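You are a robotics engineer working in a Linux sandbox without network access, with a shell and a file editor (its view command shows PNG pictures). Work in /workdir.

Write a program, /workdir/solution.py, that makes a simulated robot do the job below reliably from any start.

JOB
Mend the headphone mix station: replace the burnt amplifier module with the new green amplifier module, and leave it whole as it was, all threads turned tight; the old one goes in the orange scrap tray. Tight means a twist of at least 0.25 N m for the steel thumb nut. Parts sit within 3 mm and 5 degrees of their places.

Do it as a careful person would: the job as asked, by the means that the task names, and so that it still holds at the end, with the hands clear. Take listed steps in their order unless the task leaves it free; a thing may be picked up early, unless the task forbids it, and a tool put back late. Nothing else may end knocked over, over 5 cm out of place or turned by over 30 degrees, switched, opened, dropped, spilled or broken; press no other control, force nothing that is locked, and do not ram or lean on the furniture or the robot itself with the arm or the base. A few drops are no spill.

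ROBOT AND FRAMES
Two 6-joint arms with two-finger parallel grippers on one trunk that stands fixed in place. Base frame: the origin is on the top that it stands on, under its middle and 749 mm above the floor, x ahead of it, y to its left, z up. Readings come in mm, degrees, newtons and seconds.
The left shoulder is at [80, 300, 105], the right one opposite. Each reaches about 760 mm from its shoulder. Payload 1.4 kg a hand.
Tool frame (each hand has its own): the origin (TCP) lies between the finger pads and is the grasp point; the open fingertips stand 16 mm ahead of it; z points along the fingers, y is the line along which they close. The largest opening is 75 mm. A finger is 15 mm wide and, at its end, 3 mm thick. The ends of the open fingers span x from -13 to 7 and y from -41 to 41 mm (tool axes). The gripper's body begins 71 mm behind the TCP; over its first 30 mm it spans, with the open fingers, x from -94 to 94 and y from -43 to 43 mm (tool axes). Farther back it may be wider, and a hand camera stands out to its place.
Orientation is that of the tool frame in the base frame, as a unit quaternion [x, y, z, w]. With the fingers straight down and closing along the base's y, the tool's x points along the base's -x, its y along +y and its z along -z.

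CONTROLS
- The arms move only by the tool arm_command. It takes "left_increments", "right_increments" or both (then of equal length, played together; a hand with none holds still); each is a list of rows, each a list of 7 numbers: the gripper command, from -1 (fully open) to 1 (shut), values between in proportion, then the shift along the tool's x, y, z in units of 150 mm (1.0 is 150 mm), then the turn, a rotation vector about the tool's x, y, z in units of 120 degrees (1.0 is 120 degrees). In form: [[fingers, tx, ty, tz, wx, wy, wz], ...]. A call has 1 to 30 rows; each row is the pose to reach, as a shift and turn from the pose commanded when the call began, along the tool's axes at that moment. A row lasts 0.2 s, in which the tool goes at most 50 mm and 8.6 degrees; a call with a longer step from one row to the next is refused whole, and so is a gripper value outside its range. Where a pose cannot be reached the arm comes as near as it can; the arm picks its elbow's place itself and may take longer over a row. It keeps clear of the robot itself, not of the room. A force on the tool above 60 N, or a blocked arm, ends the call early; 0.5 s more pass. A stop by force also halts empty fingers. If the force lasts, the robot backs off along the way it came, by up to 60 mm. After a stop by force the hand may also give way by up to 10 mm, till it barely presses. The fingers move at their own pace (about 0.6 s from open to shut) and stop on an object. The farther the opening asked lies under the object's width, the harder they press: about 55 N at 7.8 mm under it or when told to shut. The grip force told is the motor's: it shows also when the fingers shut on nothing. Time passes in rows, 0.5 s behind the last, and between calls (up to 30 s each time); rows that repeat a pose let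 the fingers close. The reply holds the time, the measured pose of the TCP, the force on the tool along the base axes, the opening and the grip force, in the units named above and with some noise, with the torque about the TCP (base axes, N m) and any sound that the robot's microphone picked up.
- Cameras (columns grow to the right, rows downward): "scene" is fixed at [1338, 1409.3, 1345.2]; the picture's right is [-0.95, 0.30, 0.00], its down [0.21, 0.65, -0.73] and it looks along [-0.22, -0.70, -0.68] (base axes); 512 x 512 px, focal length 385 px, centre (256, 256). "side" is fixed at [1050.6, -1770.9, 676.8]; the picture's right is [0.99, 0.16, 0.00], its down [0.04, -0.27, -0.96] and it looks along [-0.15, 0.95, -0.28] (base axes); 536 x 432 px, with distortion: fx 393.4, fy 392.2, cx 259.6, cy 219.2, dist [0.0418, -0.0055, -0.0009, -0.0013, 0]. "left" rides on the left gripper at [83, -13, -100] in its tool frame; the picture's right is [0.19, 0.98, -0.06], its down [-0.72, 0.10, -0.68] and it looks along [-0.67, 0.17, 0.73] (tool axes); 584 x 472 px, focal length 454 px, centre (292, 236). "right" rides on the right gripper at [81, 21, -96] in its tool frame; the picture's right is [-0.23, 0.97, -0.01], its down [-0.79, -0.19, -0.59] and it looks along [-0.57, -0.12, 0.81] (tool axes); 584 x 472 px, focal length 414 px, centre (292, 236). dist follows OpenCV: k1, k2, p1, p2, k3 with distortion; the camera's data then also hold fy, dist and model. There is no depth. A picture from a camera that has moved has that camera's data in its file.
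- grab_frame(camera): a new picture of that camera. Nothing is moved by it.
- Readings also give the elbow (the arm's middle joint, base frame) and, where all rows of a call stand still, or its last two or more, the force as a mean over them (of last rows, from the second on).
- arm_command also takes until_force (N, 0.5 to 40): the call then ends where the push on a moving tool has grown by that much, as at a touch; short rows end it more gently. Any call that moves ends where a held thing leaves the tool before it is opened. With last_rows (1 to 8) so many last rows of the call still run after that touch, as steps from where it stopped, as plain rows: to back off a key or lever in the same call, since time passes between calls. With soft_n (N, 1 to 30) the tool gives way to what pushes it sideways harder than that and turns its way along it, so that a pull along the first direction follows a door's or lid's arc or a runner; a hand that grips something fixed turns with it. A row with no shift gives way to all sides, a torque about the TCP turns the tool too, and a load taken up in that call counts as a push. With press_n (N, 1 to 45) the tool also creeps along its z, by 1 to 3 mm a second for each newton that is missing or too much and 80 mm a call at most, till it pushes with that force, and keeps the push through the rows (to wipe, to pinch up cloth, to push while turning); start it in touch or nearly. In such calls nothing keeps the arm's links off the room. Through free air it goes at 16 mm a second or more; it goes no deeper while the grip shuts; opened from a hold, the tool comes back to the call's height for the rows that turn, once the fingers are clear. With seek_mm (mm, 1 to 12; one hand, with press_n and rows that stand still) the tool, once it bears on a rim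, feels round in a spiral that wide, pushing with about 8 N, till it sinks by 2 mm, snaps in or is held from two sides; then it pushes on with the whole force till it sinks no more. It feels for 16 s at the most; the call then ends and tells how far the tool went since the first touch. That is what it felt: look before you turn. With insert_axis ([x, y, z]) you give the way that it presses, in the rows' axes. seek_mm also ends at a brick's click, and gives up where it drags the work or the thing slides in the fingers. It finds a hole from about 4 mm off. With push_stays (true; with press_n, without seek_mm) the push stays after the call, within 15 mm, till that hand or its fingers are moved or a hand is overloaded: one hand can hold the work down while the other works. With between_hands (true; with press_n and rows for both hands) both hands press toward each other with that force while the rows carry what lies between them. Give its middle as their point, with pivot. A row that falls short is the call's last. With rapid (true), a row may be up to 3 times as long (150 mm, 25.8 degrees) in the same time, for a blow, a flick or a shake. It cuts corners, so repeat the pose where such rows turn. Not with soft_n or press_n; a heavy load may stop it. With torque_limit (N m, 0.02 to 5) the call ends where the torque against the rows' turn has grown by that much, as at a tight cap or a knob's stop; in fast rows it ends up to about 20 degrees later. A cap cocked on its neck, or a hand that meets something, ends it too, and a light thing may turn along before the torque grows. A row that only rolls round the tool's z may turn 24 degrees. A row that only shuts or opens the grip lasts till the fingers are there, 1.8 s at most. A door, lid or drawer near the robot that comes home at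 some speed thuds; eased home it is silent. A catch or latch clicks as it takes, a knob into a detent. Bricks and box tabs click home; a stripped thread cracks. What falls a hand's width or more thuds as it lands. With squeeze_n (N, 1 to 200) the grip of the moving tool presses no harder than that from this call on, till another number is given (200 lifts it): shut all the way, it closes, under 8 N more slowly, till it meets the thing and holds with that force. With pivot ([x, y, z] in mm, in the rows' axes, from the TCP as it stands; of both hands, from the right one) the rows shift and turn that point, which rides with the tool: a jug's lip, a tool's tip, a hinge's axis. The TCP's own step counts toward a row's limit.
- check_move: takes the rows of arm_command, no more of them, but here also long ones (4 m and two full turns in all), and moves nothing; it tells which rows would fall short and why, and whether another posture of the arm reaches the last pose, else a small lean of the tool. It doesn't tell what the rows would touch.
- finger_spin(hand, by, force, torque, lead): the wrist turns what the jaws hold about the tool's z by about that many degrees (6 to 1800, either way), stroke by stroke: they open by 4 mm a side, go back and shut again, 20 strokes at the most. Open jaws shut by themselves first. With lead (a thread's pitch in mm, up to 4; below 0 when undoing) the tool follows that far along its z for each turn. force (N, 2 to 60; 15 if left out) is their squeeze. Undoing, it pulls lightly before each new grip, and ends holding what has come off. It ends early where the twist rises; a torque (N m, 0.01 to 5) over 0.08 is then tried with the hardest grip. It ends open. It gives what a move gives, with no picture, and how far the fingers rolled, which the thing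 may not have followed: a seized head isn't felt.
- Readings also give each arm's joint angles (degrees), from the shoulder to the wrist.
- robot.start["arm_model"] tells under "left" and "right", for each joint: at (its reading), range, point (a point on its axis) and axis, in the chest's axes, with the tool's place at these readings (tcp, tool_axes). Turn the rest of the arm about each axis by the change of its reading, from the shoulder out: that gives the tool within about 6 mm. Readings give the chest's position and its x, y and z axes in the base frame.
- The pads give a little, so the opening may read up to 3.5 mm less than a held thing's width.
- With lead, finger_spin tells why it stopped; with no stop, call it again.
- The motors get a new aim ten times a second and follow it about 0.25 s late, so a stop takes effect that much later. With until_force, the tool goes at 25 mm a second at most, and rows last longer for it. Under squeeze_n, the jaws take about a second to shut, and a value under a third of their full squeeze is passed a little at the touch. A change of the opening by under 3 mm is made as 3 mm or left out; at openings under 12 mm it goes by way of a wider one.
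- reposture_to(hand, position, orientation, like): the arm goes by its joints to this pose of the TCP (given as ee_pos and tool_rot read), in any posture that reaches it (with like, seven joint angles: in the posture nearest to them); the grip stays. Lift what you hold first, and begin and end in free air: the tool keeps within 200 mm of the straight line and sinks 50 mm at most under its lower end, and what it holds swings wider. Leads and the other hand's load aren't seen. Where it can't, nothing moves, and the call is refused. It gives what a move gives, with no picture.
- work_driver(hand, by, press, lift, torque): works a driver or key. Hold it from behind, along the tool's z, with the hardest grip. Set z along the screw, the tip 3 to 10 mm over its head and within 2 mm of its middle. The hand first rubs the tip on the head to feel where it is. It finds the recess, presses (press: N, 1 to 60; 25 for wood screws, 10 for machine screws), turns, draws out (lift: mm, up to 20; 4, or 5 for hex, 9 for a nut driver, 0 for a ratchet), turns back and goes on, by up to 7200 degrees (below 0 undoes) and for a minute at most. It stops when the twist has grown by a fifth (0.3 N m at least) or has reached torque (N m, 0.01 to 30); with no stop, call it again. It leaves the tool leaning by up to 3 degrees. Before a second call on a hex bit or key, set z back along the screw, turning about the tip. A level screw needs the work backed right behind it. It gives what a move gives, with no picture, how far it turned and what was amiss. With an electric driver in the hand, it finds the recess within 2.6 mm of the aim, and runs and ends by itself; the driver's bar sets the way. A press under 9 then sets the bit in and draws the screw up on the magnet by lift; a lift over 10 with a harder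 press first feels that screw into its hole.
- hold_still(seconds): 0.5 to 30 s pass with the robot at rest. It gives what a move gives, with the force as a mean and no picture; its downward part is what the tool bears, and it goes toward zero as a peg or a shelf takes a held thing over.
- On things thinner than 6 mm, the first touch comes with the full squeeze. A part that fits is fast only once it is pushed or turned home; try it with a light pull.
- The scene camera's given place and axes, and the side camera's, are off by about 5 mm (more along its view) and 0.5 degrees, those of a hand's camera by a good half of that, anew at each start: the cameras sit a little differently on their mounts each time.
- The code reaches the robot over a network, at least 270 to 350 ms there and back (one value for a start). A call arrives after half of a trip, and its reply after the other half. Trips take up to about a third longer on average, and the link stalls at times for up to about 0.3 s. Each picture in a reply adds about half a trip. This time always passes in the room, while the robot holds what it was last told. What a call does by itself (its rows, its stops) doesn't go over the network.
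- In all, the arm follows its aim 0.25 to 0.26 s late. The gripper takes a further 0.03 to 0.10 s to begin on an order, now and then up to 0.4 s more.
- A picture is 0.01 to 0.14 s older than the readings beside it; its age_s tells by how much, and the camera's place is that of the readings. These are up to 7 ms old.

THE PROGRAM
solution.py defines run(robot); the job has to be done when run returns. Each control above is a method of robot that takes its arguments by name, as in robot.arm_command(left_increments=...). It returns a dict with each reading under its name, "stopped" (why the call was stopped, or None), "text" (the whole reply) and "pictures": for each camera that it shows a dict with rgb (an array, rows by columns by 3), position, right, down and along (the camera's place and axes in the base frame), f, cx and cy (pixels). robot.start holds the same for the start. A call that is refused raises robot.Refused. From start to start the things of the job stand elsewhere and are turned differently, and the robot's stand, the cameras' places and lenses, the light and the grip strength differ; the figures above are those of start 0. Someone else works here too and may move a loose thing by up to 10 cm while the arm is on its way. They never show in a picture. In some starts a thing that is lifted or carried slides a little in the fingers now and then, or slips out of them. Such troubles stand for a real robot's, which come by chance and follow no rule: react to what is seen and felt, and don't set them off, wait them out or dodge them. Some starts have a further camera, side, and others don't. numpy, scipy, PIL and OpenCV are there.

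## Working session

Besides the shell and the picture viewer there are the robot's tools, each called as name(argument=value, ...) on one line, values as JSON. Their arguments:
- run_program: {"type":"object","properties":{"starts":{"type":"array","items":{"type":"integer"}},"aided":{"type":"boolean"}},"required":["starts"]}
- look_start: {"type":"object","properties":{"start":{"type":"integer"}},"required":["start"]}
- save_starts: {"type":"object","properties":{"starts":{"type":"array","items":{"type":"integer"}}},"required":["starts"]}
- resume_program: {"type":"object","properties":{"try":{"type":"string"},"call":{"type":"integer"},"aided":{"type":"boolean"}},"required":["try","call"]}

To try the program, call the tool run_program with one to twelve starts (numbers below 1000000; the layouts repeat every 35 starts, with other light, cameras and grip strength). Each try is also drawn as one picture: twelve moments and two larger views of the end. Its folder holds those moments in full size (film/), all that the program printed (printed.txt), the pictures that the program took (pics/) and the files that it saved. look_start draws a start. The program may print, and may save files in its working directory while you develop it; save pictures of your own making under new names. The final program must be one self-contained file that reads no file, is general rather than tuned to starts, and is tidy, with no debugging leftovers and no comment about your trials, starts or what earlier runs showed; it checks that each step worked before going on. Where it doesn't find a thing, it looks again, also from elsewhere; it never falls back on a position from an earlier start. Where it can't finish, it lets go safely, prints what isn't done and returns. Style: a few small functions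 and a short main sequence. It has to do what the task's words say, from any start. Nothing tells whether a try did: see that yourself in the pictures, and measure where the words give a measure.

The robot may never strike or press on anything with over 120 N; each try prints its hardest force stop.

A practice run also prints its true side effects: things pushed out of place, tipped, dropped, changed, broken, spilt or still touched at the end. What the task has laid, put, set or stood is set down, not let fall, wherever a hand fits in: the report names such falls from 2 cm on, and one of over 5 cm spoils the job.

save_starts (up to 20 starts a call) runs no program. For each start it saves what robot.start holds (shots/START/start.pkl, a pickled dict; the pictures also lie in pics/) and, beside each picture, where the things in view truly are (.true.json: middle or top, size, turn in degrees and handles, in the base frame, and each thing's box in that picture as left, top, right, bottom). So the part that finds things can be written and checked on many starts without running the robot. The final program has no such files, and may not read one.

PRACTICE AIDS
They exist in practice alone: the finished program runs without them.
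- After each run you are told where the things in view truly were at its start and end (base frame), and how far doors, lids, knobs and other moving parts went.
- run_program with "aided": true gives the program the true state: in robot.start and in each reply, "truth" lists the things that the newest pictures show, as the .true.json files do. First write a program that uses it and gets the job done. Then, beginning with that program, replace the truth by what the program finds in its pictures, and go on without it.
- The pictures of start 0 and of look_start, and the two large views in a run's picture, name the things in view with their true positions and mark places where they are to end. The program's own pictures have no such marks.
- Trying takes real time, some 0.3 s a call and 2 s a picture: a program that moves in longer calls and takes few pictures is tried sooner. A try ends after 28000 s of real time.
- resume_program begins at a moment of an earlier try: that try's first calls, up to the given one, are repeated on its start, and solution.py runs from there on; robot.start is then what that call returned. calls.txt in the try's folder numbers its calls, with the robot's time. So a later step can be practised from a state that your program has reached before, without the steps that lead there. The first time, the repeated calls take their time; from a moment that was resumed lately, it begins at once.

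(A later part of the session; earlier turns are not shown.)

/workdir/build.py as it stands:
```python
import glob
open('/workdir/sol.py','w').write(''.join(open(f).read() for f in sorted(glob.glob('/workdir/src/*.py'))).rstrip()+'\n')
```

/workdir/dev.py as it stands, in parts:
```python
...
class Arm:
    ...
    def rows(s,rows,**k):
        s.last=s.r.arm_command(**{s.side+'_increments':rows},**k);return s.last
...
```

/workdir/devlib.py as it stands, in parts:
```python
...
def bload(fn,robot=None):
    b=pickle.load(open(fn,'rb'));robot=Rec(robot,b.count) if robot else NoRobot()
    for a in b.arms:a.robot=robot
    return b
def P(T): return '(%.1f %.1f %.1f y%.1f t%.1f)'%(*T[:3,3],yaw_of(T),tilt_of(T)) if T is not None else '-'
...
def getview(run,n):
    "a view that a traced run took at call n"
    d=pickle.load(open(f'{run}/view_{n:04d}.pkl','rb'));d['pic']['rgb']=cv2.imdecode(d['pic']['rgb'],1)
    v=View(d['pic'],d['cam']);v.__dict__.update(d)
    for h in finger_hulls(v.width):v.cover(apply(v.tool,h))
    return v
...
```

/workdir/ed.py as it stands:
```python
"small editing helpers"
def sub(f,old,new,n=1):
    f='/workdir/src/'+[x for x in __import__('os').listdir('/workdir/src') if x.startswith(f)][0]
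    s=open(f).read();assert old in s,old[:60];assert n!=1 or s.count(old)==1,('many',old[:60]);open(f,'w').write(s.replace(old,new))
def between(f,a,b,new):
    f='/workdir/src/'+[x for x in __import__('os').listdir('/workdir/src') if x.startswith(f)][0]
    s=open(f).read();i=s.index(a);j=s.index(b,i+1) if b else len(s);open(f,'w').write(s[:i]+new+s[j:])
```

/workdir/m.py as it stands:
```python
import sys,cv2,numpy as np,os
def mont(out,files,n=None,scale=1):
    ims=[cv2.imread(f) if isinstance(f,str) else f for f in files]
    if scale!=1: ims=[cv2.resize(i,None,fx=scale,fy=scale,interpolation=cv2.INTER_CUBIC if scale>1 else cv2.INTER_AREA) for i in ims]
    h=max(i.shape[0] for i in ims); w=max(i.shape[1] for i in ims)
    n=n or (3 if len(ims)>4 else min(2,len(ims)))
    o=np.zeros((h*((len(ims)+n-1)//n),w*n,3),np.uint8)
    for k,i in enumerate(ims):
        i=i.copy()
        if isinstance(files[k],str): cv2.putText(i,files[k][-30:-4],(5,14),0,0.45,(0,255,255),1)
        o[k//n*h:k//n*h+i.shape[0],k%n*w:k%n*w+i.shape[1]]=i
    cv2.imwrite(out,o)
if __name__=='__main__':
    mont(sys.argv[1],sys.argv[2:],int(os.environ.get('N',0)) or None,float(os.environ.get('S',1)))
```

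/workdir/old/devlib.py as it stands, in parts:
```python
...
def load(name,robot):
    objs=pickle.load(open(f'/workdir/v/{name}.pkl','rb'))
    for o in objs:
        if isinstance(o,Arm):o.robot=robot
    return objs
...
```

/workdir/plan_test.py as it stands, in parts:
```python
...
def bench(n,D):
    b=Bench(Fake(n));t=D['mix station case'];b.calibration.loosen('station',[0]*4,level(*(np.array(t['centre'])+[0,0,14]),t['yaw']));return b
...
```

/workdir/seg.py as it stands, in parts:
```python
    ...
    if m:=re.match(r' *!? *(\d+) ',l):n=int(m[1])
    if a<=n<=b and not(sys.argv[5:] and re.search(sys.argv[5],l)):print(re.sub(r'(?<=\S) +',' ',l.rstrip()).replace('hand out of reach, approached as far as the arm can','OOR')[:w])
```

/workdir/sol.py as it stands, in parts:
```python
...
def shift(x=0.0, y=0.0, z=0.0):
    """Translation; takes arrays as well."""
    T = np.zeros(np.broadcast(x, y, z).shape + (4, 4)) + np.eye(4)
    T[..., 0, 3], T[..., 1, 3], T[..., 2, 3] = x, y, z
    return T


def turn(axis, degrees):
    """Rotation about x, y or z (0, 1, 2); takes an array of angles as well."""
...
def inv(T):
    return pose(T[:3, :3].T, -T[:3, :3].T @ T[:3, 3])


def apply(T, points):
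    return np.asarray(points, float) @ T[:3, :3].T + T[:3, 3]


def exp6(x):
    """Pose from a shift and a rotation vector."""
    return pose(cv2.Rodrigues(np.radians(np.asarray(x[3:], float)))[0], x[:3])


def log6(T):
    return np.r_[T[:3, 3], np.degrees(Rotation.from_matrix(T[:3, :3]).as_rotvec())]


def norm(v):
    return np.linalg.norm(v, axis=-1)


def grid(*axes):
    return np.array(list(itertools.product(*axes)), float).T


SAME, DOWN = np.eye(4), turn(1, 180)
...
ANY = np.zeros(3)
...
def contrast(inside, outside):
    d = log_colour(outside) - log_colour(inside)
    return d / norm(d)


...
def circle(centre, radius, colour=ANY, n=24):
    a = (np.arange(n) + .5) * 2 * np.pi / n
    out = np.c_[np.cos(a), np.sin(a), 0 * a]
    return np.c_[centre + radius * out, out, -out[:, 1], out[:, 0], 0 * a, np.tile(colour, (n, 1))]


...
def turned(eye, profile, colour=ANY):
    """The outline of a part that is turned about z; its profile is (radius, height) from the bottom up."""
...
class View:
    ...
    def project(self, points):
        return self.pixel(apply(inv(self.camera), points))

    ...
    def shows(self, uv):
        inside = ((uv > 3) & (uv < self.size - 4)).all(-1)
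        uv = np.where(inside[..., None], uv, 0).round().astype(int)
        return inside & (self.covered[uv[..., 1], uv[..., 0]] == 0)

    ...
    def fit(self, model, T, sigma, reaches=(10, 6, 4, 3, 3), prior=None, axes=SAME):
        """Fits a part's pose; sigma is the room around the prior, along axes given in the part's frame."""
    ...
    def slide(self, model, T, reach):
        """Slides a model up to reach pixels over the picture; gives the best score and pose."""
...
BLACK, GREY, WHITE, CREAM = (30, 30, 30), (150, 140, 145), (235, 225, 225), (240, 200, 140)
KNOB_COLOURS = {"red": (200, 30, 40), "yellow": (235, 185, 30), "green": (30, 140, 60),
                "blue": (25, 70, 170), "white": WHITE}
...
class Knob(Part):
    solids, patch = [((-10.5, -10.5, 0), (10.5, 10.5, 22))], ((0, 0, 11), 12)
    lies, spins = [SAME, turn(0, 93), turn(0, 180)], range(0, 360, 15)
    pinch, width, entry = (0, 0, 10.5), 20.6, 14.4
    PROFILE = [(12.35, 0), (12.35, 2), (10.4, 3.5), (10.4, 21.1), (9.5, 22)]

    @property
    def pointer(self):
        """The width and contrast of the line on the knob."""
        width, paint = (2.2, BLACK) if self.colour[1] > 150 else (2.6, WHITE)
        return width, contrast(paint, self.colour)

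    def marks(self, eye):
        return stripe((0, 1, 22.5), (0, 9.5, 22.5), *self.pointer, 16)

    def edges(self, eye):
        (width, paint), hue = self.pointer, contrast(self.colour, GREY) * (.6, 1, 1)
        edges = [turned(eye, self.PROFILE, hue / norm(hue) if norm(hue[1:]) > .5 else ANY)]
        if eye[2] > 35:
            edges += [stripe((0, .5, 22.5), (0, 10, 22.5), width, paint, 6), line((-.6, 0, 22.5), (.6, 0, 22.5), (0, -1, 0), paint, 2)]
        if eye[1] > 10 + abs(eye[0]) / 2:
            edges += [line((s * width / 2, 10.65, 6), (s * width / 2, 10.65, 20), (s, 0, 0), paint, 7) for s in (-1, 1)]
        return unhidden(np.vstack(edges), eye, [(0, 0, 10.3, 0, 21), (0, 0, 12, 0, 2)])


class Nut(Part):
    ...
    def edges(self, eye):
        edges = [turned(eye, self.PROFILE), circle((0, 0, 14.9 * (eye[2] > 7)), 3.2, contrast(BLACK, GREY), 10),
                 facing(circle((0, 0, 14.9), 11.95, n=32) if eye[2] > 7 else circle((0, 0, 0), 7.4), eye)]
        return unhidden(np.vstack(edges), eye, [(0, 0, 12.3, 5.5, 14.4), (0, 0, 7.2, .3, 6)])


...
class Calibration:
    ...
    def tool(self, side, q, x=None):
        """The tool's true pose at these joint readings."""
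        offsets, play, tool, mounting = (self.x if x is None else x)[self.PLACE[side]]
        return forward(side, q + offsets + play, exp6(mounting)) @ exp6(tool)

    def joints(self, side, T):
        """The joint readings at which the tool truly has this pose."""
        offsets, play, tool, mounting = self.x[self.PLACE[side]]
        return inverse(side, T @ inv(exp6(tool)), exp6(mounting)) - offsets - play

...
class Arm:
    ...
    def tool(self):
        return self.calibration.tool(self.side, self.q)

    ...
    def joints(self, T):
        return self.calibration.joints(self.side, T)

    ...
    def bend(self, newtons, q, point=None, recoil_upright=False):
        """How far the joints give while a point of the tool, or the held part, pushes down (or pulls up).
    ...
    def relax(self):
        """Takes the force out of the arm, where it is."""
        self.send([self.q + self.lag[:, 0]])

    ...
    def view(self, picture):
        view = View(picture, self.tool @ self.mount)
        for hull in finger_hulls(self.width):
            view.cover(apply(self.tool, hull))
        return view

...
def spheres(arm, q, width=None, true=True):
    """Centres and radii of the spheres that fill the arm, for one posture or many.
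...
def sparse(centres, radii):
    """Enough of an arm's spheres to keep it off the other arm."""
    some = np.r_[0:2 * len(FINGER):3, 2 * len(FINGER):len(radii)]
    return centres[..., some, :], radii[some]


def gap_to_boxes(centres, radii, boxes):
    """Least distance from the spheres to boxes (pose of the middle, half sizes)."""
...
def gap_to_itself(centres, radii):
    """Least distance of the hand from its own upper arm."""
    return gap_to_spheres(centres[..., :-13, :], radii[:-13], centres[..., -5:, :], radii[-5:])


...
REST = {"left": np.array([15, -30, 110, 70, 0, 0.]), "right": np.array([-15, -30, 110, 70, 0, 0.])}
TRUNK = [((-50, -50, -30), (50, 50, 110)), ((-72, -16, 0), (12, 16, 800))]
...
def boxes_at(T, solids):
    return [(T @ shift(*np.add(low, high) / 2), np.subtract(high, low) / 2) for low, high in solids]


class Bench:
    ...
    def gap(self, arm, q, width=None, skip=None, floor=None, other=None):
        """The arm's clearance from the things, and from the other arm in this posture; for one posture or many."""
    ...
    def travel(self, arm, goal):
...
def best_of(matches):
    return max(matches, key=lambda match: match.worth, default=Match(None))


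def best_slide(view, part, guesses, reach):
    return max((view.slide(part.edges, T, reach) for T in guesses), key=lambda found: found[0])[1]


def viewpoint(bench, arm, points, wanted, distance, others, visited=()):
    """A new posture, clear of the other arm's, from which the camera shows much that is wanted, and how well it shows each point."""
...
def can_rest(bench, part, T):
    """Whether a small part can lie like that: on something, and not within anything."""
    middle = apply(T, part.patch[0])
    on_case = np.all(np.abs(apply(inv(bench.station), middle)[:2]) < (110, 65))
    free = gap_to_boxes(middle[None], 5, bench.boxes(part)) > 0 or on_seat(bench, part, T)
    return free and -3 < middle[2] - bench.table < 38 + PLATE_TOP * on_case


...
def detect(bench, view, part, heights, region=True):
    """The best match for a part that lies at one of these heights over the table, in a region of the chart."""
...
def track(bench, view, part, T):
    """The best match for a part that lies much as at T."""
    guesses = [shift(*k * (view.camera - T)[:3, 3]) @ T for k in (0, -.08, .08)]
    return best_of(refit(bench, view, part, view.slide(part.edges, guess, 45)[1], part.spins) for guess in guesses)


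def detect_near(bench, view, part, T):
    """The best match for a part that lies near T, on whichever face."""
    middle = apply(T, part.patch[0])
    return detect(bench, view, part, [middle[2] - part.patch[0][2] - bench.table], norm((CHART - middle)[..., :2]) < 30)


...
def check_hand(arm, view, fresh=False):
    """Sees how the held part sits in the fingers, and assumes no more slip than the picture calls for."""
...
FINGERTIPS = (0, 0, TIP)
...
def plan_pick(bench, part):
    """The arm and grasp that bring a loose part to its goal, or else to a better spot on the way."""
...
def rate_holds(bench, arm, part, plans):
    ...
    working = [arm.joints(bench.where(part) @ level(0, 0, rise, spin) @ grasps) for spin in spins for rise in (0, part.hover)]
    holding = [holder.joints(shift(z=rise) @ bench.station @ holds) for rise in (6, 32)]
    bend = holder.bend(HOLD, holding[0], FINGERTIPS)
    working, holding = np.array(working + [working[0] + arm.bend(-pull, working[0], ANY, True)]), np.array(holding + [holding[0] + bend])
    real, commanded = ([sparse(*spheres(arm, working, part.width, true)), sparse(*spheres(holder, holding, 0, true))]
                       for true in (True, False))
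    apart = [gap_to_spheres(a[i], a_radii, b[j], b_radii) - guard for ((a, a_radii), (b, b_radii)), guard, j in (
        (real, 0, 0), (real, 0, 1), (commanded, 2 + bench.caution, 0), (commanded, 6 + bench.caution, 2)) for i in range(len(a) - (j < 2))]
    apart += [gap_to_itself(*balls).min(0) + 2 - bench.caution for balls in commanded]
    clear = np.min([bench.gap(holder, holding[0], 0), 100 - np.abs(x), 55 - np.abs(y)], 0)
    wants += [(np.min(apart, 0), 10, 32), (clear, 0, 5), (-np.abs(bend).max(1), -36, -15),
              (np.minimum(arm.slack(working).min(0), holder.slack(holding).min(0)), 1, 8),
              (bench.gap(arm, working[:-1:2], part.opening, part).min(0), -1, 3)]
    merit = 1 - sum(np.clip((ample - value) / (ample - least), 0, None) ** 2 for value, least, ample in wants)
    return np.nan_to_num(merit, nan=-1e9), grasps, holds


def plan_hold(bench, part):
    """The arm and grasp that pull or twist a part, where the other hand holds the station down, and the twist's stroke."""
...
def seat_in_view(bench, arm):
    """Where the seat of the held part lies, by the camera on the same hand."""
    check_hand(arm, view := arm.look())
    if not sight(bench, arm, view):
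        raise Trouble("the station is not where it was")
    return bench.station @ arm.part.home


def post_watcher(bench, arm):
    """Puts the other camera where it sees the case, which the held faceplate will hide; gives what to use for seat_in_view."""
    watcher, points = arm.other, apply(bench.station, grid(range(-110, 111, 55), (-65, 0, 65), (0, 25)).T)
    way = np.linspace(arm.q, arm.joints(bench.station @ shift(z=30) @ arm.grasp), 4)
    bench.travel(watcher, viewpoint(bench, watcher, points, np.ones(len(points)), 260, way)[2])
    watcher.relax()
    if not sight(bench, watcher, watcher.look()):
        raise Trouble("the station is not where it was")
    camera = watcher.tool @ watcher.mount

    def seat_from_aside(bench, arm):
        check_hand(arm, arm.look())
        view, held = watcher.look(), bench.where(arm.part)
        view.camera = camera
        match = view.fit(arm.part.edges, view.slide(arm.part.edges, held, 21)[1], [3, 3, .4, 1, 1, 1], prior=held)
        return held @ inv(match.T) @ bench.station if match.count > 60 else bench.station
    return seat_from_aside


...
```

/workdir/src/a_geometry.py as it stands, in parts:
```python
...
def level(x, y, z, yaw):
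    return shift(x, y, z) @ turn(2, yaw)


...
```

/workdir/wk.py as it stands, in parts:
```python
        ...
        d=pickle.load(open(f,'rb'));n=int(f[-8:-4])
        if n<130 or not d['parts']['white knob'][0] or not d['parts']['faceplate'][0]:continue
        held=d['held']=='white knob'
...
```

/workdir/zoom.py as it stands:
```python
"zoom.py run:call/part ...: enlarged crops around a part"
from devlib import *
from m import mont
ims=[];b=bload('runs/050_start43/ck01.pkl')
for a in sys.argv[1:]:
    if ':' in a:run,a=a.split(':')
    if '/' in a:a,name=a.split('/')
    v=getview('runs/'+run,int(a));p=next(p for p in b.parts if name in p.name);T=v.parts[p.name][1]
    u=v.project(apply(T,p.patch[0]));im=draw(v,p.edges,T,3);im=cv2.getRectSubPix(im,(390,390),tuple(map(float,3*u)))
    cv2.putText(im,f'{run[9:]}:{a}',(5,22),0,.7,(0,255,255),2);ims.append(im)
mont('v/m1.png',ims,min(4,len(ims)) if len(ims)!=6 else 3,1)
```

```bash
cd /workdir && cp -r src old/src_ctx10 && cat > x2.py <<'E'
from ed import *
sub('c_parts','''        edges = [turned(eye, self.PROFILE, hue / norm(hue) if norm(hue[1:]) > .5 else ANY)]
''','''        edges = [turned(eye, self.PROFILE, hue / norm(hue) if norm(hue[1:]) > .5 else ANY),
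                 self.CREASES[self.CREASES[:, 3:6] @ eye > 11 + norm(eye[:2]) / 2]]
''')
sub('c_parts','''(10.4, 21.1), (9.5, 22)]
''','''(10.4, 21.1), (9.5, 22)]
    CREASES = np.vstack([circle((0, 0, z), radius, side * contrast(WHITE, GREY), 32)  # beside the chamfers, which catch the light
                         for radius, z, side in ((12.35, 2.5, 1), (10.4, 4, -1), (10.4, 21.1, 1))])
''')
E
python x2.py && python build.py && cat > x.py <<'E'
from devlib import *
import types
D=pickle.load(open('wk2.pkl','rb'));b=bload('runs/051_start57/ck01.pkl')
def ch2(arm, view, fresh=False):
    expected, (depths, angles) = arm.tool @ inv(arm.grasp), grid((-6, 0, 6, 12), range(-16, 17, 8))
    near = best_slide(view, arm.part, [shift(*k * (view.camera - expected)[:3, 3]) @ expected for k in (0, -.04, .04)], 15)
    slid = best_slide(view, arm.part, arm.tool @ shift(z=depths) @ turn(1, angles) @ inv(arm.grasp), 30)
    options = [(expected, [.01] * 6), (expected, [1.5, 1, .8, 1.5, 1.5, 3]), (near, [1.5, 1, .8, 1.5, 1.5, 3]), (slid, [9, 3, 9, 6, 12, 18])][fresh:]
    matches = [view.fit(arm.part.edges, T, sigma, (6, 4, 3, 3), expected, arm.grasp) for T, sigma in options]
    match = next(match for match in matches if match.share >= max(other.share for other in matches) - .07)
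    if match.worth > 1:
        arm.grasp = inv(match.T) @ arm.tool
    return match
V=[(getview(r,n),i,T,r,n) for r,n,i,T in D]
for name,f in (('old',check_hand),('new',ch2)):
  rng=np.random.default_rng(0);E={}
  for v,i,T,r,n in V:
    cov=v.covered.copy()
    for rep in range(3):
        g=inv(T@exp6(rng.normal(0,[1.5,1.5,2,1,1,3])))@v.tool
        arm=types.SimpleNamespace(holds=True,tool=v.tool,grasp=g,part=b.knobs[i])
        m=f(arm,v,True);v.covered=cov.copy();m=f(arm,v);v.covered=cov.copy()
        e=log6(inv(T)@v.tool@inv(arm.grasp));e[:3]=(inv(v.tool)@T)[:3,:3]@e[:3]
        E.setdefault(i,[]).append(np.r_[e,m.share])
        if name=='new' and norm(e[:2])>1.5:print(r,n,i,e,m.share)
  for i in sorted(E):print(name,i,np.mean(E[i],0),np.std(E[i],0),np.percentile(np.array(E[i])[:,-1],(0,10)),(norm(np.array(E[i])[:,:2])>1.5).sum())
E
OMP_NUM_THREADS=1 python x.py
```

```text
old 0 [-0.43 -0.37  0.52 -0.06 -0.07  0.29  0.84] [0.87 0.82 1.29 0.58 0.49 1.36 0.14] [0.35 0.61] 6
old 1 [-0.29 -0.1   0.35 -0.05 -0.16 -0.09  0.9 ] [0.57 0.54 0.85 0.49 0.76 2.53 0.16] [0.29 0.72] 4
old 2 [-0.27 -0.08  0.3   0.08 -0.14  0.06  0.94] [0.45 0.13 0.69 0.31 0.39 0.88 0.06] [0.62 0.88] 1
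old 3 [-0.32 -0.03  0.26  0.05 -0.17 -0.    0.94] [0.44 0.15 0.79 0.47 0.34 1.27 0.04] [0.81 0.91] 0
old 4 [-0.15  0.03 -0.07 -0.14 -0.14  0.17  0.85] [0.73 0.67 1.04 0.74 0.52 1.44 0.14] [0.38 0.76] 5
runs/047_start71 287 4 [-1.95 -2.03 -2.15  0.05  0.92  1.11] 0.39344262295081966
runs/047_start9 112 0 [-1.51 -0.43  2.55  0.16 -0.24  0.94] 0.9130434782608695
runs/047_start9 275 4 [-1.5   0.1   1.82  0.62  0.13 -1.23] 0.7966101694915254
runs/049_start96 117 0 [-3.35 -0.46 -1.19 -0.06 -0.55  0.94] 0.6190476190476191
runs/049_start96 117 0 [ 1.5  -0.59  0.66 -2.3   0.11 -3.79] 0.609375
runs/050_start43 147 1 [  1.85  -0.56  -2.31  -0.47  -4.73 -14.38] 0.7540983606557377
runs/051_start68 109 0 [-2.05 -3.29 -2.98  1.46 -1.02  1.31] 0.6451612903225806
runs/051_start68 109 0 [ 0.74 -4.04  3.84  0.41  1.16  3.87] 0.5277777777777778
runs/051_start68 148 1 [ 0.41 -3.19 -1.6  -0.39  1.63 -0.94] 0.3392857142857143
runs/051_start68 148 1 [ 2.12 -0.27  4.09  0.28  0.29 -0.63] 0.36666666666666664
runs/051_start68 148 1 [-0.25  1.93 -0.07  1.5  -0.18 -1.57] 0.3125
runs/051_start70 155 1 [-1.76 -0.64  3.16  0.58  0.11  0.27] 0.8873239436619719
runs/051_start70 155 1 [-1.62 -0.5   2.82  0.21 -0.1   0.37] 0.9014084507042254
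new 0 [-0.41 -0.3   0.43 -0.12 -0.06  0.3   0.85] [0.85 0.72 1.34 0.64 0.5  1.4  0.11] [0.53 0.69] 5
new 1 [-0.34 -0.12  0.45 -0.04 -0.15 -0.06  0.9 ] [0.63 0.55 0.99 0.49 0.76 2.54 0.16] [0.31 0.72] 6
new 2 [-0.31 -0.07  0.26  0.06 -0.15  0.1   0.95] [0.39 0.13 0.67 0.34 0.4  0.92 0.04] [0.83 0.89] 0
new 3 [-0.35 -0.04  0.31 -0.01 -0.16 -0.07  0.94] [0.48 0.16 0.86 0.49 0.33 1.26 0.04] [0.81 0.9 ] 0
new 4 [-0.19 -0.03 -0.14 -0.11 -0.17  0.15  0.88] [0.6  0.31 0.9  0.66 0.4  1.36 0.09] [0.39 0.81] 2
```

```bash
cd /workdir && python zoom.py 051_start68:109/red 148/yellow 049_start96:117/red 050_start43:147/yellow 047_start71:287/white 051_start57:1068/white
```

```text
(no output)
```

View /workdir/v/m1.png

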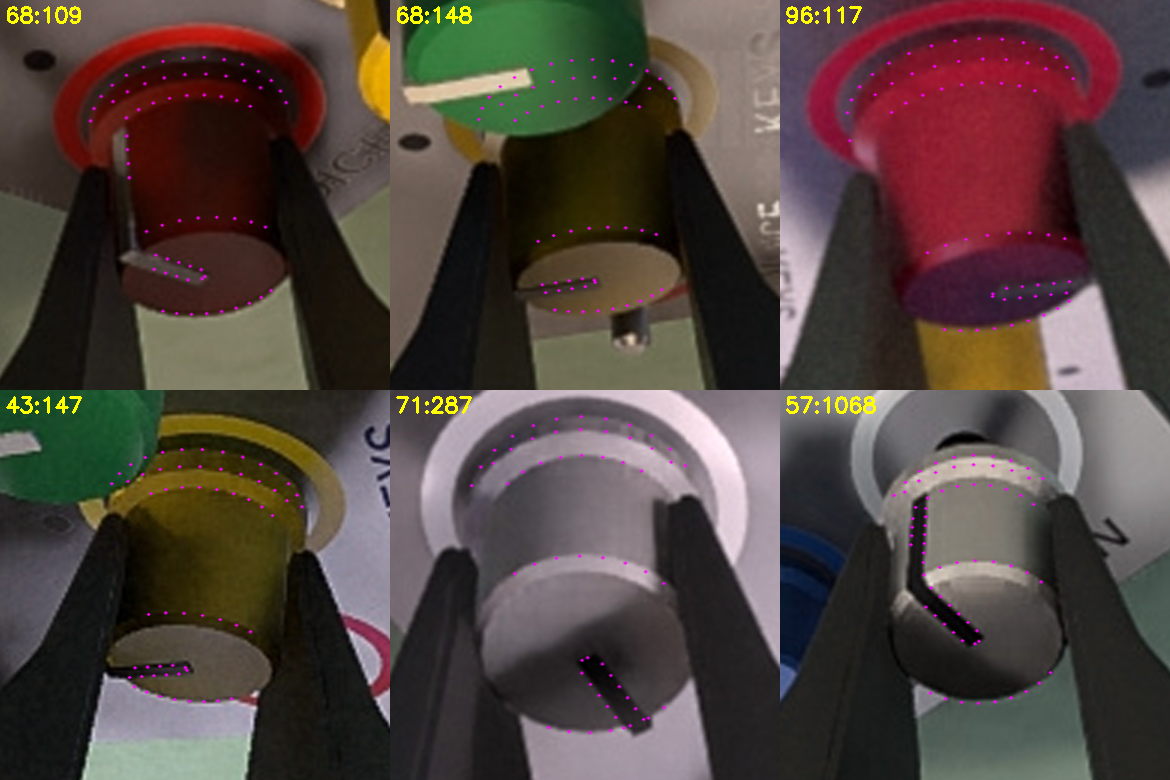

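```bash
cd /workdir && cat > x.py <<'E'
from devlib import *
import glob,random,os
b=bload('runs/051_start57/ck01.pkl');random.seed(0)
CR=Knob.CREASES
def variant(k,name):
    k.CREASES=CR[:0] if name=='none' else CR.copy()
    if name=='paint':k.CREASES[:,9:]=np.sign(CR[:,9:10])*-contrast(k.colour,np.multiply(k.colour,.5))
R={};names=('none','grey','paint')
for run in sorted(glob.glob('runs/049*')+glob.glob('runs/05*')):
    fs=glob.glob(run+'/view_*.pkl');random.shuffle(fs);cnt={}
    for f in fs[:250]:
        d=pickle.load(open(f,'rb'));n=int(f[-8:-4]);v=None
        for i,k in enumerate(b.knobs):
            seated,T=d['parts'][k.name]
            if seated:continue
            dist=norm((d['cam']-T)[:3,3]);kind='held' if d['held']==k.name else 'near' if dist<190 else 'mid' if dist<260 else 'far' if dist<360 else None
            if not kind or cnt.get((kind,i),0)>=1:continue
            v=v or getview(run,n)
            if kind!='held' and v.shows(v.project(apply(T,k.corners))).mean()<.7:continue
            ms=[]
            for name in names:
                variant(k,name)
                ms.append(best_of(v.fit(k.edges,v.slide(k.edges,shift(*s*(v.camera-T)[:3,3])@T,30)[1],[10,10,10,1,1,10],(8,5,4,3,3)) for s in (0,-.04,.04)))
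            if max(m.share for m in ms)>.6:
                cnt[kind,i]=1;R.setdefault((kind,i),[]).append([m.share for m in ms]+[m.worth for m in ms])
for k in sorted(R):print(k,len(R[k]),np.mean(R[k],0),np.min(R[k],0))
E
OMP_NUM_THREADS=1 python x.py
```

```text
('far', 0) 12 [0.83 0.8  0.82 2.74 2.87 3.1 ] [0.67 0.58 0.59 1.1  0.57 0.65]
('far', 1) 13 [0.85 0.85 0.85 2.77 3.29 3.25] [0.69 0.69 0.69 1.6  1.6  1.6 ]
('far', 2) 13 [0.88 0.89 0.89 2.9  3.61 3.58] [0.71 0.61 0.61 1.63 0.94 0.94]
('far', 3) 13 [0.84 0.84 0.83 2.72 3.25 3.15] [0.66 0.62 0.62 1.14 0.96 0.96]
('far', 4) 10 [0.75 0.76 0.76 1.92 2.37 2.39] [0.67 0.58 0.59 1.02 0.52 0.62]
('held', 0) 13 [0.97 0.88 0.77 2.96 2.89 1.94] [0.92 0.62 0.56 2.5  0.79 0.38]
('held', 1) 13 [0.95 0.91 0.86 2.65 3.08 2.63] [0.89 0.65 0.63 2.15 0.92 0.81]
('held', 2) 13 [0.93 0.89 0.86 2.63 2.97 2.66] [0.81 0.79 0.72 1.65 2.12 1.49]
('held', 3) 13 [0.96 0.83 0.74 2.81 2.42 1.74] [0.88 0.69 0.6  2.04 1.31 0.55]
('held', 4) 13 [0.92 0.85 0.85 2.66 2.63 2.64] [0.5  0.64 0.64 0.   0.98 0.98]
('mid', 0) 11 [0.86 0.85 0.88 2.93 3.34 3.68] [0.79 0.77 0.85 2.16 2.55 3.31]
('mid', 1) 12 [0.81 0.83 0.83 2.52 3.15 3.12] [0.67 0.68 0.7  1.24 1.45 1.64]
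('mid', 2) 13 [0.83 0.88 0.87 2.64 3.56 3.49] [0.72 0.79 0.75 1.6  2.65 2.24]
('mid', 3) 13 [0.84 0.86 0.84 2.64 3.28 3.08] [0.73 0.71 0.71 1.85 1.77 1.66]
('mid', 4) 11 [0.84 0.81 0.81 2.75 2.99 2.99] [0.71 0.62 0.62 1.44 0.93 0.93]
('near', 0) 13 [0.81 0.79 0.81 2.55 2.71 2.89] [0.67 0.57 0.66 1.15 0.52 1.17]
('near', 1) 11 [0.79 0.82 0.81 2.26 2.99 2.86] [0.7  0.72 0.7  1.34 1.84 1.61]
('near', 2) 11 [0.78 0.82 0.8  2.17 2.92 2.71] [0.68 0.75 0.67 1.31 2.   1.39]
('near', 3) 11 [0.84 0.85 0.83 2.85 3.37 3.1 ] [0.79 0.76 0.76 2.16 2.45 2.27]
('near', 4) 12 [0.81 0.83 0.83 2.49 3.15 3.14] [0.68 0.77 0.77 1.26 2.33 2.33]
```

```bash
cd /workdir && cat > x2.py <<'E'
from ed import *
sub('c_parts','''        edges = [turned(eye, self.PROFILE, hue / norm(hue) if norm(hue[1:]) > .5 else ANY),
                 self.CREASES[self.CREASES[:, 3:6] @ eye > 11 + norm(eye[:2]) / 2]]
''','''        edges = [turned(eye, self.PROFILE, ANY if self.colour == WHITE else hue / norm(hue))]
        if self.colour == WHITE and norm(eye) < 190:
            edges.append(self.CREASES[self.CREASES[:, 3:6] @ eye > 11 + norm(eye[:2]) / 2])
''')
E
python x2.py && python build.py && cat > x.py <<'E'
from devlib import *
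import types,glob
b=bload('runs/051_start57/ck01.pkl')
for c in KNOB_COLOURS.values():print(norm((contrast(c, GREY) * (.6, 1, 1))[1:]).round(2),end=' ')
print()
def off(g):
    T=inv(g);return np.r_[apply(T,np.array([0,0,10.5]))]
for run in sorted(glob.glob('runs/049*')+glob.glob('runs/05*')):
    g=None;rows=[]
    for f in sorted(glob.glob(run+'/view_*.pkl'))[-70:]:
        d=pickle.load(open(f,'rb'));n=int(f[-8:-4])
        if d['held']!='white knob':continue
        v=getview(run,n)
        arm=types.SimpleNamespace(holds=True,tool=v.tool,grasp=d['grasp'] if g is None else g,part=b.knobs[4])
        m=check_hand(arm,v,g is None);g=arm.grasp;rows.append((n,off(d['grasp']),off(g),round(m.share,2)))
    if rows:print(run[5:],*rows[min(4,len(rows)-1)],'|',rows[-1][2],[r[3] for r in rows[:6]].__repr__().replace('np.float64',''))
E
OMP_NUM_THREADS=1 python x.py
```

```text
0.94 0.99 0.92 0.92 0.08 
049_start119 1165 [-0.27 -0.19 12.3 ] [-0.51 -0.17 12.57] 0.73 | [-0.51 -0.17 12.57] [(0.63), (0.65), (0.73), (0.72), (0.73)]
049_start44 1693 [-0.03  0.09 11.96] [-0.4   0.01 12.32] 0.93 | [-0.4   0.01 12.32] [(0.95), (0.69), (0.95), (0.93), (0.93), (0.93)]
049_start48 1042 [ 0.07 -0.06 10.67] [-0.19 -0.01 10.9 ] 0.85 | [-0.19 -0.01 10.9 ] [(0.99), (0.78), (0.71), (0.85), (0.85), (0.85)]
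050_start131 1135 [ 0.52  0.09 11.91] [ 0.29  0.04 12.14] 0.88 | [ 0.29  0.04 12.14] [(0.9), (0.63), (0.78), (0.87), (0.88), (0.87)]
050_start154 1366 [ 1.85 -0.05 14.68] [ 1.69 -0.11 14.71] 0.77 | [ 1.69 -0.11 14.71] [(0.88), (0.69), (0.69), (0.77), (0.77), (0.81)]
050_start79 1299 [-1.87  0.32  8.2 ] [-2.23  0.28  8.52] 0.96 | [-2.23  0.28  8.52] [(0.98), (0.69), (0.94), (0.98), (0.96)]
051_start106 1044 [-0.64 -0.58 13.17] [ 1.7  -0.18 11.16] 0.86 | [ 1.7  -0.18 11.16] [(0.83), (0.94), (0.89), (0.86), (0.86), (0.89)]
051_start57 1068 [-3.71 -0.71 13.07] [-1.6  -0.26 11.34] 0.99 | [-1.57 -0.25 11.36] [(0.85), (0.85), (0.94), (0.97), (0.99), (0.96)]
051_start64 1216 [-0.09  0.16 11.09] [-0.24  0.08 11.1 ] 0.93 | [-0.24  0.08 11.1 ] [(0.99), (0.78), (0.97), (0.93), (0.93), (0.93)]
051_start68 1038 [ 1.57 -0.22  4.24] [ 0.92 -0.27  5.04] 0.79 | [ 0.92 -0.26  5.04] [(0.84), (0.92), (0.69), (0.8), (0.79), (0.78)]
051_start70 1274 [-0.78  0.06 10.57] [-1.18 -0.02 10.97] 0.91 | [-1.18 -0.02 10.98] [(1.0), (0.85), (0.85), (0.91), (0.91), (0.91)]
```

```bash
cd /workdir && cat > x2.py <<'E'
from ed import *
sub('i_handling','''def post_watcher(bench, arm):
    """Puts the other camera where it sees the case, which the held faceplate will hide; gives what to use for seat_in_view."""
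    watcher, points = arm.other, apply(bench.station, grid(range(-110, 111, 55), (-65, 0, 65), (0, 25)).T)
    way = np.linspace(arm.q, arm.joints(bench.station @ shift(z=30) @ arm.grasp), 4)
    bench.travel(watcher, viewpoint(bench, watcher, points, np.ones(len(points)), 260, way)[2])
    watcher.relax()
''','''def plan_watching(bench, arm):
    """Where the arm waits with the faceplate, at best as it is, and from where the other arm sees the case meanwhile."""
    points, options = apply(bench.station, grid(range(-110, 111, 55), (-65, 0, 65), (0, 25)).T), []
    over = arm.joints(bench.station @ shift(z=[30, 50, 70]) @ arm.grasp)
    aside = over[1:] + 2 * REST[arm.side] * np.eye(6)[0]
    for waiting, liking in zip([arm.q, *aside], (1 / (1 + bench.caution), .5, .4)):
        merit, _, watching, _ = viewpoint(bench, arm.other, points, np.ones(len(points)), 260, np.linspace(waiting, over[0], 4))
        options.append((merit * liking * (bench.gap(arm, waiting) > 15), waiting, watching))
    return max(options, key=lambda option: option[0])[1:]


def post_watcher(bench, arm):
    """Puts the other camera where it sees the case, which the held faceplate will hide; gives what to use for seat_in_view."""
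    watcher, (waiting, watching) = arm.other, plan_watching(bench, arm)
    if waiting is not arm.q:
        bench.travel(arm, waiting)
    bench.travel(watcher, watching)
    watcher.relax()
''')
sub('g_seeing','''    middle = apply(T, part.patch[0])
    return detect(bench''','''    if part is bench.plate:
        return track(bench, view, part, best_slide(view, part, T @ level(*grid(*[range(-90, 91, 30)] * 2, [0], range(-8, 9, 4))), 45))
    middle = apply(T, part.patch[0])
    return detect(bench''')
E
python x2.py && python build.py && cat src/a_geometry.py | sed -n 1,135p; cat > x.py <<'E'
from devlib import *
import glob
b=bload('runs/051_start64/ck11.pkl')
for n in (681,691,696,699,702,705,711,717,760,763):
    v=getview('runs/051_start64',n);t=time.time()
    m=detect_near(b,v,b.plate,b.plate.T);print(n,'%.2f %.1f'%(m.share,m.worth),P(m.T),'%.1fs'%(time.time()-t))
for f in sorted(glob.glob('runs/051*/ck11.pkl')):
    b=bload(f)
    for a in b.arms:a.robot.start=dict(pictures=b.pics)
    arm,grasp=plan_pick(b,b.plate)
    arm.q=arm.joints(shift(z=44)@b.plate.T@grasp);arm.part,arm.grasp=b.plate,grasp
    w,q=plan_watching(b,arm);print(f,w is arm.q,w,q)
E
OMP_NUM_THREADS=1 python x.py; grep -E '^(32[5-7]|92[01]) ' runs/051_start64/joints.txt | cut -d' ' -f1-34
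```

```text
"""Replaces the amplifier module of the headphone mix station.

The hand cameras match edge models of the parts; the same sightings calibrate
both arms.  Units are mm, degrees and newtons, and poses are 4 x 4 matrices.
"""
import contextlib
import functools
import itertools

import cv2
import numpy as np
from scipy.spatial.transform import Rotation

# ------------------------------------------------------------------ poses


def pose(rotation=np.eye(3), position=(0, 0, 0)):
    T = np.eye(4)
    T[:3, :3], T[:3, 3] = rotation, position
    return T


def shift(x=0.0, y=0.0, z=0.0):
    """Translation; takes arrays as well."""
    T = np.zeros(np.broadcast(x, y, z).shape + (4, 4)) + np.eye(4)
    T[..., 0, 3], T[..., 1, 3], T[..., 2, 3] = x, y, z
    return T


def turn(axis, degrees):
    """Rotation about x, y or z (0, 1, 2); takes an array of angles as well."""
    a = np.radians(degrees)
    i, j = (axis + 1) % 3, (axis + 2) % 3
    T = np.zeros(np.shape(a) + (4, 4)) + np.eye(4)
    T[..., i, i] = T[..., j, j] = np.cos(a)
    T[..., j, i], T[..., i, j] = np.sin(a), -np.sin(a)
    return T


def level(x, y, z, yaw):
    return shift(x, y, z) @ turn(2, yaw)


def yaw_of(T):
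    return np.degrees(np.arctan2(T[1, 0] - T[0, 1], T[0, 0] + T[1, 1]))


def pitch_of(T):
    return -np.degrees(np.arcsin(T[2, 0]))


def tilt_of(T):
    return np.degrees(np.arccos(np.clip(T[..., 2, 2], -1, 1)))


def wrap(degrees, period=360):
    return (degrees + period / 2) % period - period / 2


def inv(T):
    return pose(T[:3, :3].T, -T[:3, :3].T @ T[:3, 3])


def apply(T, points):
    return np.asarray(points, float) @ T[:3, :3].T + T[:3, 3]


def exp6(x):
    """Pose from a shift and a rotation vector."""
    return pose(cv2.Rodrigues(np.radians(np.asarray(x[3:], float)))[0], x[:3])


def log6(T):
    return np.r_[T[:3, 3], np.degrees(Rotation.from_matrix(T[:3, :3]).as_rotvec())]


def norm(v):
    return np.linalg.norm(v, axis=-1)


def grid(*axes):
    return np.array(list(itertools.product(*axes)), float).T


SAME, DOWN = np.eye(4), turn(1, 180)

# ------------------------------------------------------------------ the arms' geometry

SHOULDER = {"left": np.array([60., 300, 105]), "right": np.array([60., -300, 105])}
LINKS = [(0, 0, 0), (20, 0, 0), (0, 0, 264), (-60, 0, 245), (0, 0, 74), (0, 0, 0)]
AXES = [2, 1, 1, 1, 0, 2]
WRIST_TO_TOOL = shift(44, 0, 166.27)
LOWER = np.array([-148, -88, 2, -88, -88, -118.])
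UPPER = np.array([148, 118, 175, 88, 88, 118.])
STIFFNESS = np.array([80, 80, 80, 10, 10, 10.])  # N m per radian
TIP, PAD = 15.8, (0, 0, 11)  # the fingertips and the middle of a grip, ahead of the TCP


def frames(side, q, mounting=SAME):
    """The six link frames and the tool's frame, for one posture or many."""
    T, out = shift(*SHOULDER[side]) @ mounting, []
    for k, (link, axis) in enumerate(zip(LINKS, AXES)):
        T = T @ shift(*link) @ turn(axis, q[..., k])
        out.append(T)
    return out + [T @ WRIST_TO_TOOL]


def forward(side, q, mounting=SAME):
    return frames(side, q, mounting)[-1]


def inverse(side, T, mounting=SAME):
    """Joint angles for one tool pose or many; NaN where it is out of reach."""
    T = inv(shift(*SHOULDER[side]) @ mounting) @ T
    x, y, z = np.moveaxis((T @ inv(WRIST_TO_TOOL))[..., :3, 3], -1, 0)
    swing = np.degrees(np.arctan2(y, x))
    R = turn(2, -swing) @ T
    pitch = np.arctan2(R[..., 0, 2], R[..., 2, 2]) % (2 * np.pi)
    r, z = np.hypot(x, y) - 20 - 74 * np.sin(pitch), z - 74 * np.cos(pitch)
    upper, fore = 264, np.hypot(60, 245)
    with np.errstate(invalid="ignore"):
        bend = np.arccos((r * r + z * z - upper ** 2 - fore ** 2) / (2 * upper * fore))
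    lift = np.arctan2(r, z) - np.arctan2(fore * np.sin(bend), upper + fore * np.cos(bend))
    elbow = bend + np.arctan2(60, 245)
    return np.degrees(np.stack([np.radians(swing), lift, elbow, pitch - lift - elbow,
                                -np.arcsin(R[..., 1, 2].clip(-1, 1)), np.arctan2(R[..., 1, 0], R[..., 1, 1])], -1))


def jacobian(side, q, point=(0, 0, 0)):
    """Metres that a point of the tool moves per radian of each joint, for one posture or many."""
    *links, tool = frames(side, q)
    at = (tool @ np.r_[point, 1])[..., :3]
    return np.stack([np.cross(T[..., :3, axis], at - T[..., :3, 3]) for T, axis in zip(links, AXES)], -2) / 1000


681 0.97 8.7 (338.9 -364.7 3.3 y173.9 t0.5) 0.4s
691 0.95 9.0 (336.8 -366.1 3.8 y173.6 t0.3) 0.4s
696 0.93 8.1 (336.7 -364.6 3.9 y174.1 t0.6) 0.5s
699 1.00 8.3 (337.5 -365.2 2.9 y174.0 t0.4) 0.5s
702 0.87 7.1 (337.3 -365.6 2.8 y173.7 t0.3) 0.5s
705 0.96 7.6 (335.4 -365.3 2.3 y173.6 t0.5) 0.5s
711 1.00 5.6 (336.9 -366.3 2.0 y173.6 t0.4) 0.4s
717 0.96 8.3 (337.9 -365.3 2.7 y173.6 t0.2) 0.4s
760 0.97 9.8 (337.9 -366.8 3.4 y173.4 t0.7) 0.4s
763 0.92 8.1 (337.5 -367.5 3.4 y173.4 t0.7) 0.4s
runs/051_start106/ck11.pkl False [ -3.28   7.46 100.92  71.71  -1.57 -57.18] [-63.01   6.23 108.32  40.27  17.23 -99.47]
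runs/051_start57/ck11.pkl False [  2.44  14.97  87.19  76.15  -1.05 -16.44] [-45.06  -0.58 126.55  26.37  35.5  -93.99]
runs/051_start64/ck11.pkl True [ -8.66   5.92 111.44  66.3    1.     1.09] [-42.86  -0.45 113.57  45.96  27.63 -61.11]
runs/051_start68/ck11.pkl True [ 16.65   5.76 112.3   64.65  -0.56 -19.03] [-27.26 -15.72 134.97  63.14  51.38 -44.31]
runs/051_start70/ck11.pkl False [ 10.77 -15.78 122.49  70.74  -0.8  -46.8 ] [-37.83  21.08 101.72  58.56  46.41 -56.72]
326 left straight/follow 5 -83.765 4.595 110.613 40.814 -9.116 40.102 -84.195 5.027 111.207 40.355 -9.776 40.137 -84.049 6.381 116.053 33.242 -9.448 39.912 -84.342 6.897 116.7 32.822 -9.906 39.812 -84.092 6.094 115.39 34.638 -9.388 39.906
327 left g/push 4 -84.092 6.094 115.39 34.638 -9.388 39.906 -84.342 6.897 116.7 32.822 -9.906 39.812 -84.283 6.8 116.035 35.229 -8.508 39.898 -84.283 6.8 116.035 35.229 -8.508 39.898 -84.283 6.8 116.035 35.229 -8.508 39.898
920 left straight/follow 5 -82.959 2.935 111.708 37.787 -2.87 41.996 -83.057 3.303 112.053 37.214 -2.863 42.184 -83.093 4.97 117.4 30.254 -3.057 41.998 -83.441 5.27 117.723 29.666 -3.343 42.183 -83.183 4.577 117.021 30.329 -3.011 42.098
921 left g/push 4 -83.183 4.577 117.021 30.329 -3.011 42.098 -83.441 5.27 117.723 29.666 -3.343 42.183 -83.318 5.317 117.609 30.998 -2.39 41.998 -83.318 5.317 117.609 30.998 -2.39 41.998 -83.318 5.317 117.609 30.998 -2.39 41.998
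```

```bash
cd /workdir && cat > x.py <<'E'
from devlib import *
import glob
rows=[]
for run in sorted(glob.glob('runs/05*')):
    b=bload(run+'/ck01.pkl')
    for l in open(run+'/joints.txt'):
        w=l.split()
        if w[2].endswith('push'):
            a=b.arms[w[1]=='right'];q=np.array(w[22:28],float)
            c,r=sparse(*spheres(a,q,0,False));rows.append((round(float(gap_to_boxes(c,r,boxes_at(SAME,TRUNK))),1),round(float(gap_to_itself(c,r)),1),run,w[0]))
for r in sorted(rows)[:8]:print(r)
for r in sorted(rows,key=lambda r:r[1])[:8]:print(r)
E
OMP_NUM_THREADS=1 python x.py
```

```text
(-39.9, 199.4, 'runs/051_start64', '128')
(-23.2, 158.1, 'runs/051_start64', '578')
(-18.2, 185.8, 'runs/050_start79', '785')
(-13.1, 172.4, 'runs/050_start79', '316')
(-11.1, 35.7, 'runs/051_start68', '741')
(-7.9, 137.7, 'runs/051_start64', '169')
(-7.6, 43.6, 'runs/051_start68', '306')
(-7.3, 133.2, 'runs/051_start68', '1048')
(199.4, 11.4, 'runs/051_start70', '378')
(199.4, 11.4, 'runs/051_start70', '388')
(199.4, 11.6, 'runs/051_start70', '383')
(199.7, 11.8, 'runs/051_start70', '368')
(199.5, 11.8, 'runs/051_start70', '373')
(199.4, 11.9, 'runs/051_start70', '408')
(199.5, 12.0, 'runs/051_start70', '403')
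(199.4, 12.0, 'runs/051_start70', '456')
```

```bash
cd /workdir && cat > x.py <<'E'
from devlib import *
import glob
def show(tag,a,q):
    c,r=spheres(a,q,0,False);out=[]
    for box in boxes_at(SAME,TRUNK):
        g=gap_to_boxes(c[:,None],r[:,None],[box]);k=g.argmin();out+=[round(g[k],1),k-len(r),c[k].round(),r[k]]
    print(tag,a.side,q.round(),*out)
for run,ns in (('051_start64',(128,578,169,327,921)),('050_start79',(785,316)),('051_start68',(741,))):
    b=bload(f'runs/{run}/ck01.pkl')
    for l in open(f'runs/{run}/joints.txt'):
        w=l.split()
        if int(w[0]) in ns:
            a=b.arms[w[1]=='right'];q=np.array(w[22:28],float);q0=np.array(w[4:10],float)
            if int(w[0]) in (327,921):q=q0+a.bend(26,q0,FINGERTIPS)
            show(w[0],a,q);show('  at',a,q0)
E
OMP_NUM_THREADS=1 python x.py; grep -h "robot's body" runs/04[4-9]*/log.txt runs/05*/log.txt | cut -c1-150 | sed 's/hand out of reach, approached as far as the arm can//'
```

```text
128 left [-83.  26. 113.  45. -35. -81.] -39.9 -14 [ 36. -26.   1.] 26.0 -0.1 -14 [ 36. -26.   1.] 26.0
  at left [-83.  18. 107.  33. -51. -84.] 46.0 -14 [  82. -114.   71.] 26.0 37.7 -10 [ 98. -30. 259.] 50.0
169 left [-89.  25. 114.  37. -20.   6.] -7.9 -18 [ 68. -44. 125.] 31.0 7.8 -10 [ 67. -33. 194.] 50.0
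  at left [-89.  17. 108.  27. -35.  10.] 33.2 -14 [109.  14. 100.] 26.0 5.4 -10 [ 65. -30. 259.] 50.0
327 left [-84.  12. 121.  45.  -2.  37.] -15.6 -29 [ 51. -12.  80.] 17.0 22.4 -29 [ 51. -12.  80.] 17.0
  at left [-84.   6. 115.  35.  -9.  40.] 24.9 -29 [ 68. -62. 146.] 17.0 27.3 -10 [ 89.  17. 285.] 50.0
578 left [-92.  35. 102.  44. -14.   6.] -23.2 -23 [ 44. -43.  24.] 17.0 -3.3 -8 [ 49.   3. 268.] 40.0
  at left [-92.  27.  97.  41. -28.  10.] 11.5 -14 [88.  3. 98.] 26.0 -0.9 -9 [ 49. -21. 286.] 38.0
921 left [-83.  11. 123.  44.   2.  40.] -17.2 -29 [50. -5. 82.] 17.0 20.8 -29 [50. -5. 82.] 17.0
  at left [-83.   5. 117.  30.  -3.  42.] 30.3 -26 [ 83. -39. 144.] 17.0 31.4 -10 [ 93.  24. 285.] 50.0
316 left [-87.  33. 116.  22. -23.  25.] -13.1 -11 [ 80. -45. 120.] 45.0 20.4 -10 [ 80. -35. 142.] 50.0
  at left [-86.  25. 109.   6. -39.  30.] 44.1 -18 [ 84. -94. 160.] 31.0 24.0 -10 [ 81. -42. 212.] 50.0
785 left [-87.  35. 119.  13. -26.  30.] -18.2 -10 [ 79. -27. 124.] 50.0 17.7 -10 [ 79. -27. 124.] 50.0
  at left [-86.  27. 112.  -4. -41.  36.] 32.8 -11 [ 82. -63. 180.] 45.0 22.6 -10 [ 81. -39. 193.] 50.0
741 left [-87.   3. 133.  39.  -6.   4.] -11.1 -29 [56.  7. 77.] 17.0 24.6 -10 [ 74.  58. 228.] 50.0
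  at left [-87.  -3. 126.  25. -12.   6.] 11.3 -23 [ 71.   4. 129.] 17.0 23.4 -11 [ 75.  43. 262.] 45.0
   ! 906 ["right : row 3 (row 3: the arm would meet the robot's body; short by 5.0 mm and 0.0 degre
   ! 924 ["right : row 3 (row 3: the arm would meet the robot's body; short by 7.0 mm and 0.0 degre
   ! 940 ["right : row 2 (row 2: the arm would meet the robot's body; short by 5.0 mm and 0.0 degre
   ! 327 ["left : row 4 (row 4: the arm would meet the robot's body; short by 6.0 mm and 1.0 degree
   ! 921 ["left : row 4 (row 4: the arm would meet the robot's body; short by 14.0 mm and 3.0 degre
```

```bash
cd /workdir && cat > x.py <<'E'
from devlib import *
rh=sol.rate_holds;last=[0]
def spy(b,a,p,plans):
    out=rh(b,a,p,plans)
    if len(plans)==1:last.append(out[0][0])
    return out
sol.rate_holds=spy
for run in ('051_start64','051_start68','050_start79'):
    row=[]
    for k in (1,2,3,4,5,6,7,9):
        b=bload(f'runs/{run}/ck{k:02d}.pkl');p=(b.knobs+b.nuts+[0,b.old])[k-1];last.clear()
        try:plan_hold(b,p)
        except Trouble:pass
        row.append(max(last))
    print(run,np.array(row))
E
OMP_NUM_THREADS=1 python x.py; cat > x2.py <<'E'
from ed import *
sub('h_planning','''    apart += [gap_to_itself(*balls).min(0) + 2 - bench.caution for balls in commanded]
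''','''    apart += [np.minimum(gap_to_itself(*balls) + 2, gap_to_boxes(*balls, boxes_at(SAME, TRUNK)) + 24).min(0) - bench.caution
              for balls in commanded]
''')
E
python x2.py && python build.py && OMP_NUM_THREADS=1 python x.py
```

```text
051_start64 [0.98 0.96 1.   1.   1.   1.   1.   0.98]
051_start68 [0.96 0.94 1.   1.   1.   1.   1.   0.99]
051_start64 [0.99 0.96 1.   1.   1.   1.   1.   0.92]
051_start68 [0.97 0.93 1.   1.   1.   1.   1.   0.99]Traceback (most recent call last):
  File "/workdir/x.py", line 12, in <module>
    try:plan_hold(b,p)
        ~~~~~~~~~^^^^^
  File "/workdir/sol.py", line 1568, in plan_hold
    best = plans[np.argsort(-rate_holds(bench, arm, part, plans)[0])[:40]]
                             ~~~~~~~~~~^^^^^^^^^^^^^^^^^^^^^^^^^
  File "/workdir/x.py", line 4, in spy
    out=rh(b,a,p,plans)
  File "/workdir/sol.py", line 1545, in rate_holds
    working = [arm.joints(bench.where(part) @ level(0, 0, rise, spin) @ grasps) for spin in spins for rise in (0, part.hover)]
               ~~~~~~~~~~^^^^^^^^^^^^^^^^^^^^^^^^^^^^^^^^^^^^^^^^^^^^^^^^^^^^^^
  File "/workdir/sol.py", line 738, in joints
    return self.calibration.joints(self.side, T)
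           ~~~~~~~~~~~~~~~~~~~~~~~^^^^^^^^^^^^^^
  File "/workdir/sol.py", line 640, in joints
    offsets, play, tool, mounting = self.x[self.PLACE[side]]
                                    ~~~~~~^^^^^^^^^^^^^^^^^^
IndexError: index 40 is out of bounds for axis 0 with size 40
Traceback (most recent call last):
  File "/workdir/x.py", line 12, in <module>
    try:plan_hold(b,p)
        ~~~~~~~~~^^^^^
  File "/workdir/sol.py", line 1569, in plan_hold
    best = plans[np.argsort(-rate_holds(bench, arm, part, plans)[0])[:40]]
                             ~~~~~~~~~~^^^^^^^^^^^^^^^^^^^^^^^^^
  File "/workdir/x.py", line 4, in spy
    out=rh(b,a,p,plans)
  File "/workdir/sol.py", line 1545, in rate_holds
    working = [arm.joints(bench.where(part) @ level(0, 0, rise, spin) @ grasps) for spin in spins for rise in (0, part.hover)]
               ~~~~~~~~~~^^^^^^^^^^^^^^^^^^^^^^^^^^^^^^^^^^^^^^^^^^^^^^^^^^^^^^
  File "/workdir/sol.py", line 738, in joints
    return self.calibration.joints(self.side, T)
           ~~~~~~~~~~~~~~~~~~~~~~~^^^^^^^^^^^^^^
  File "/workdir/sol.py", line 640, in joints
    offsets, play, tool, mounting = self.x[self.PLACE[side]]
                                    ~~~~~~^^^^^^^^^^^^^^^^^^
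IndexError: index 40 is out of bounds for axis 0 with size 40
```

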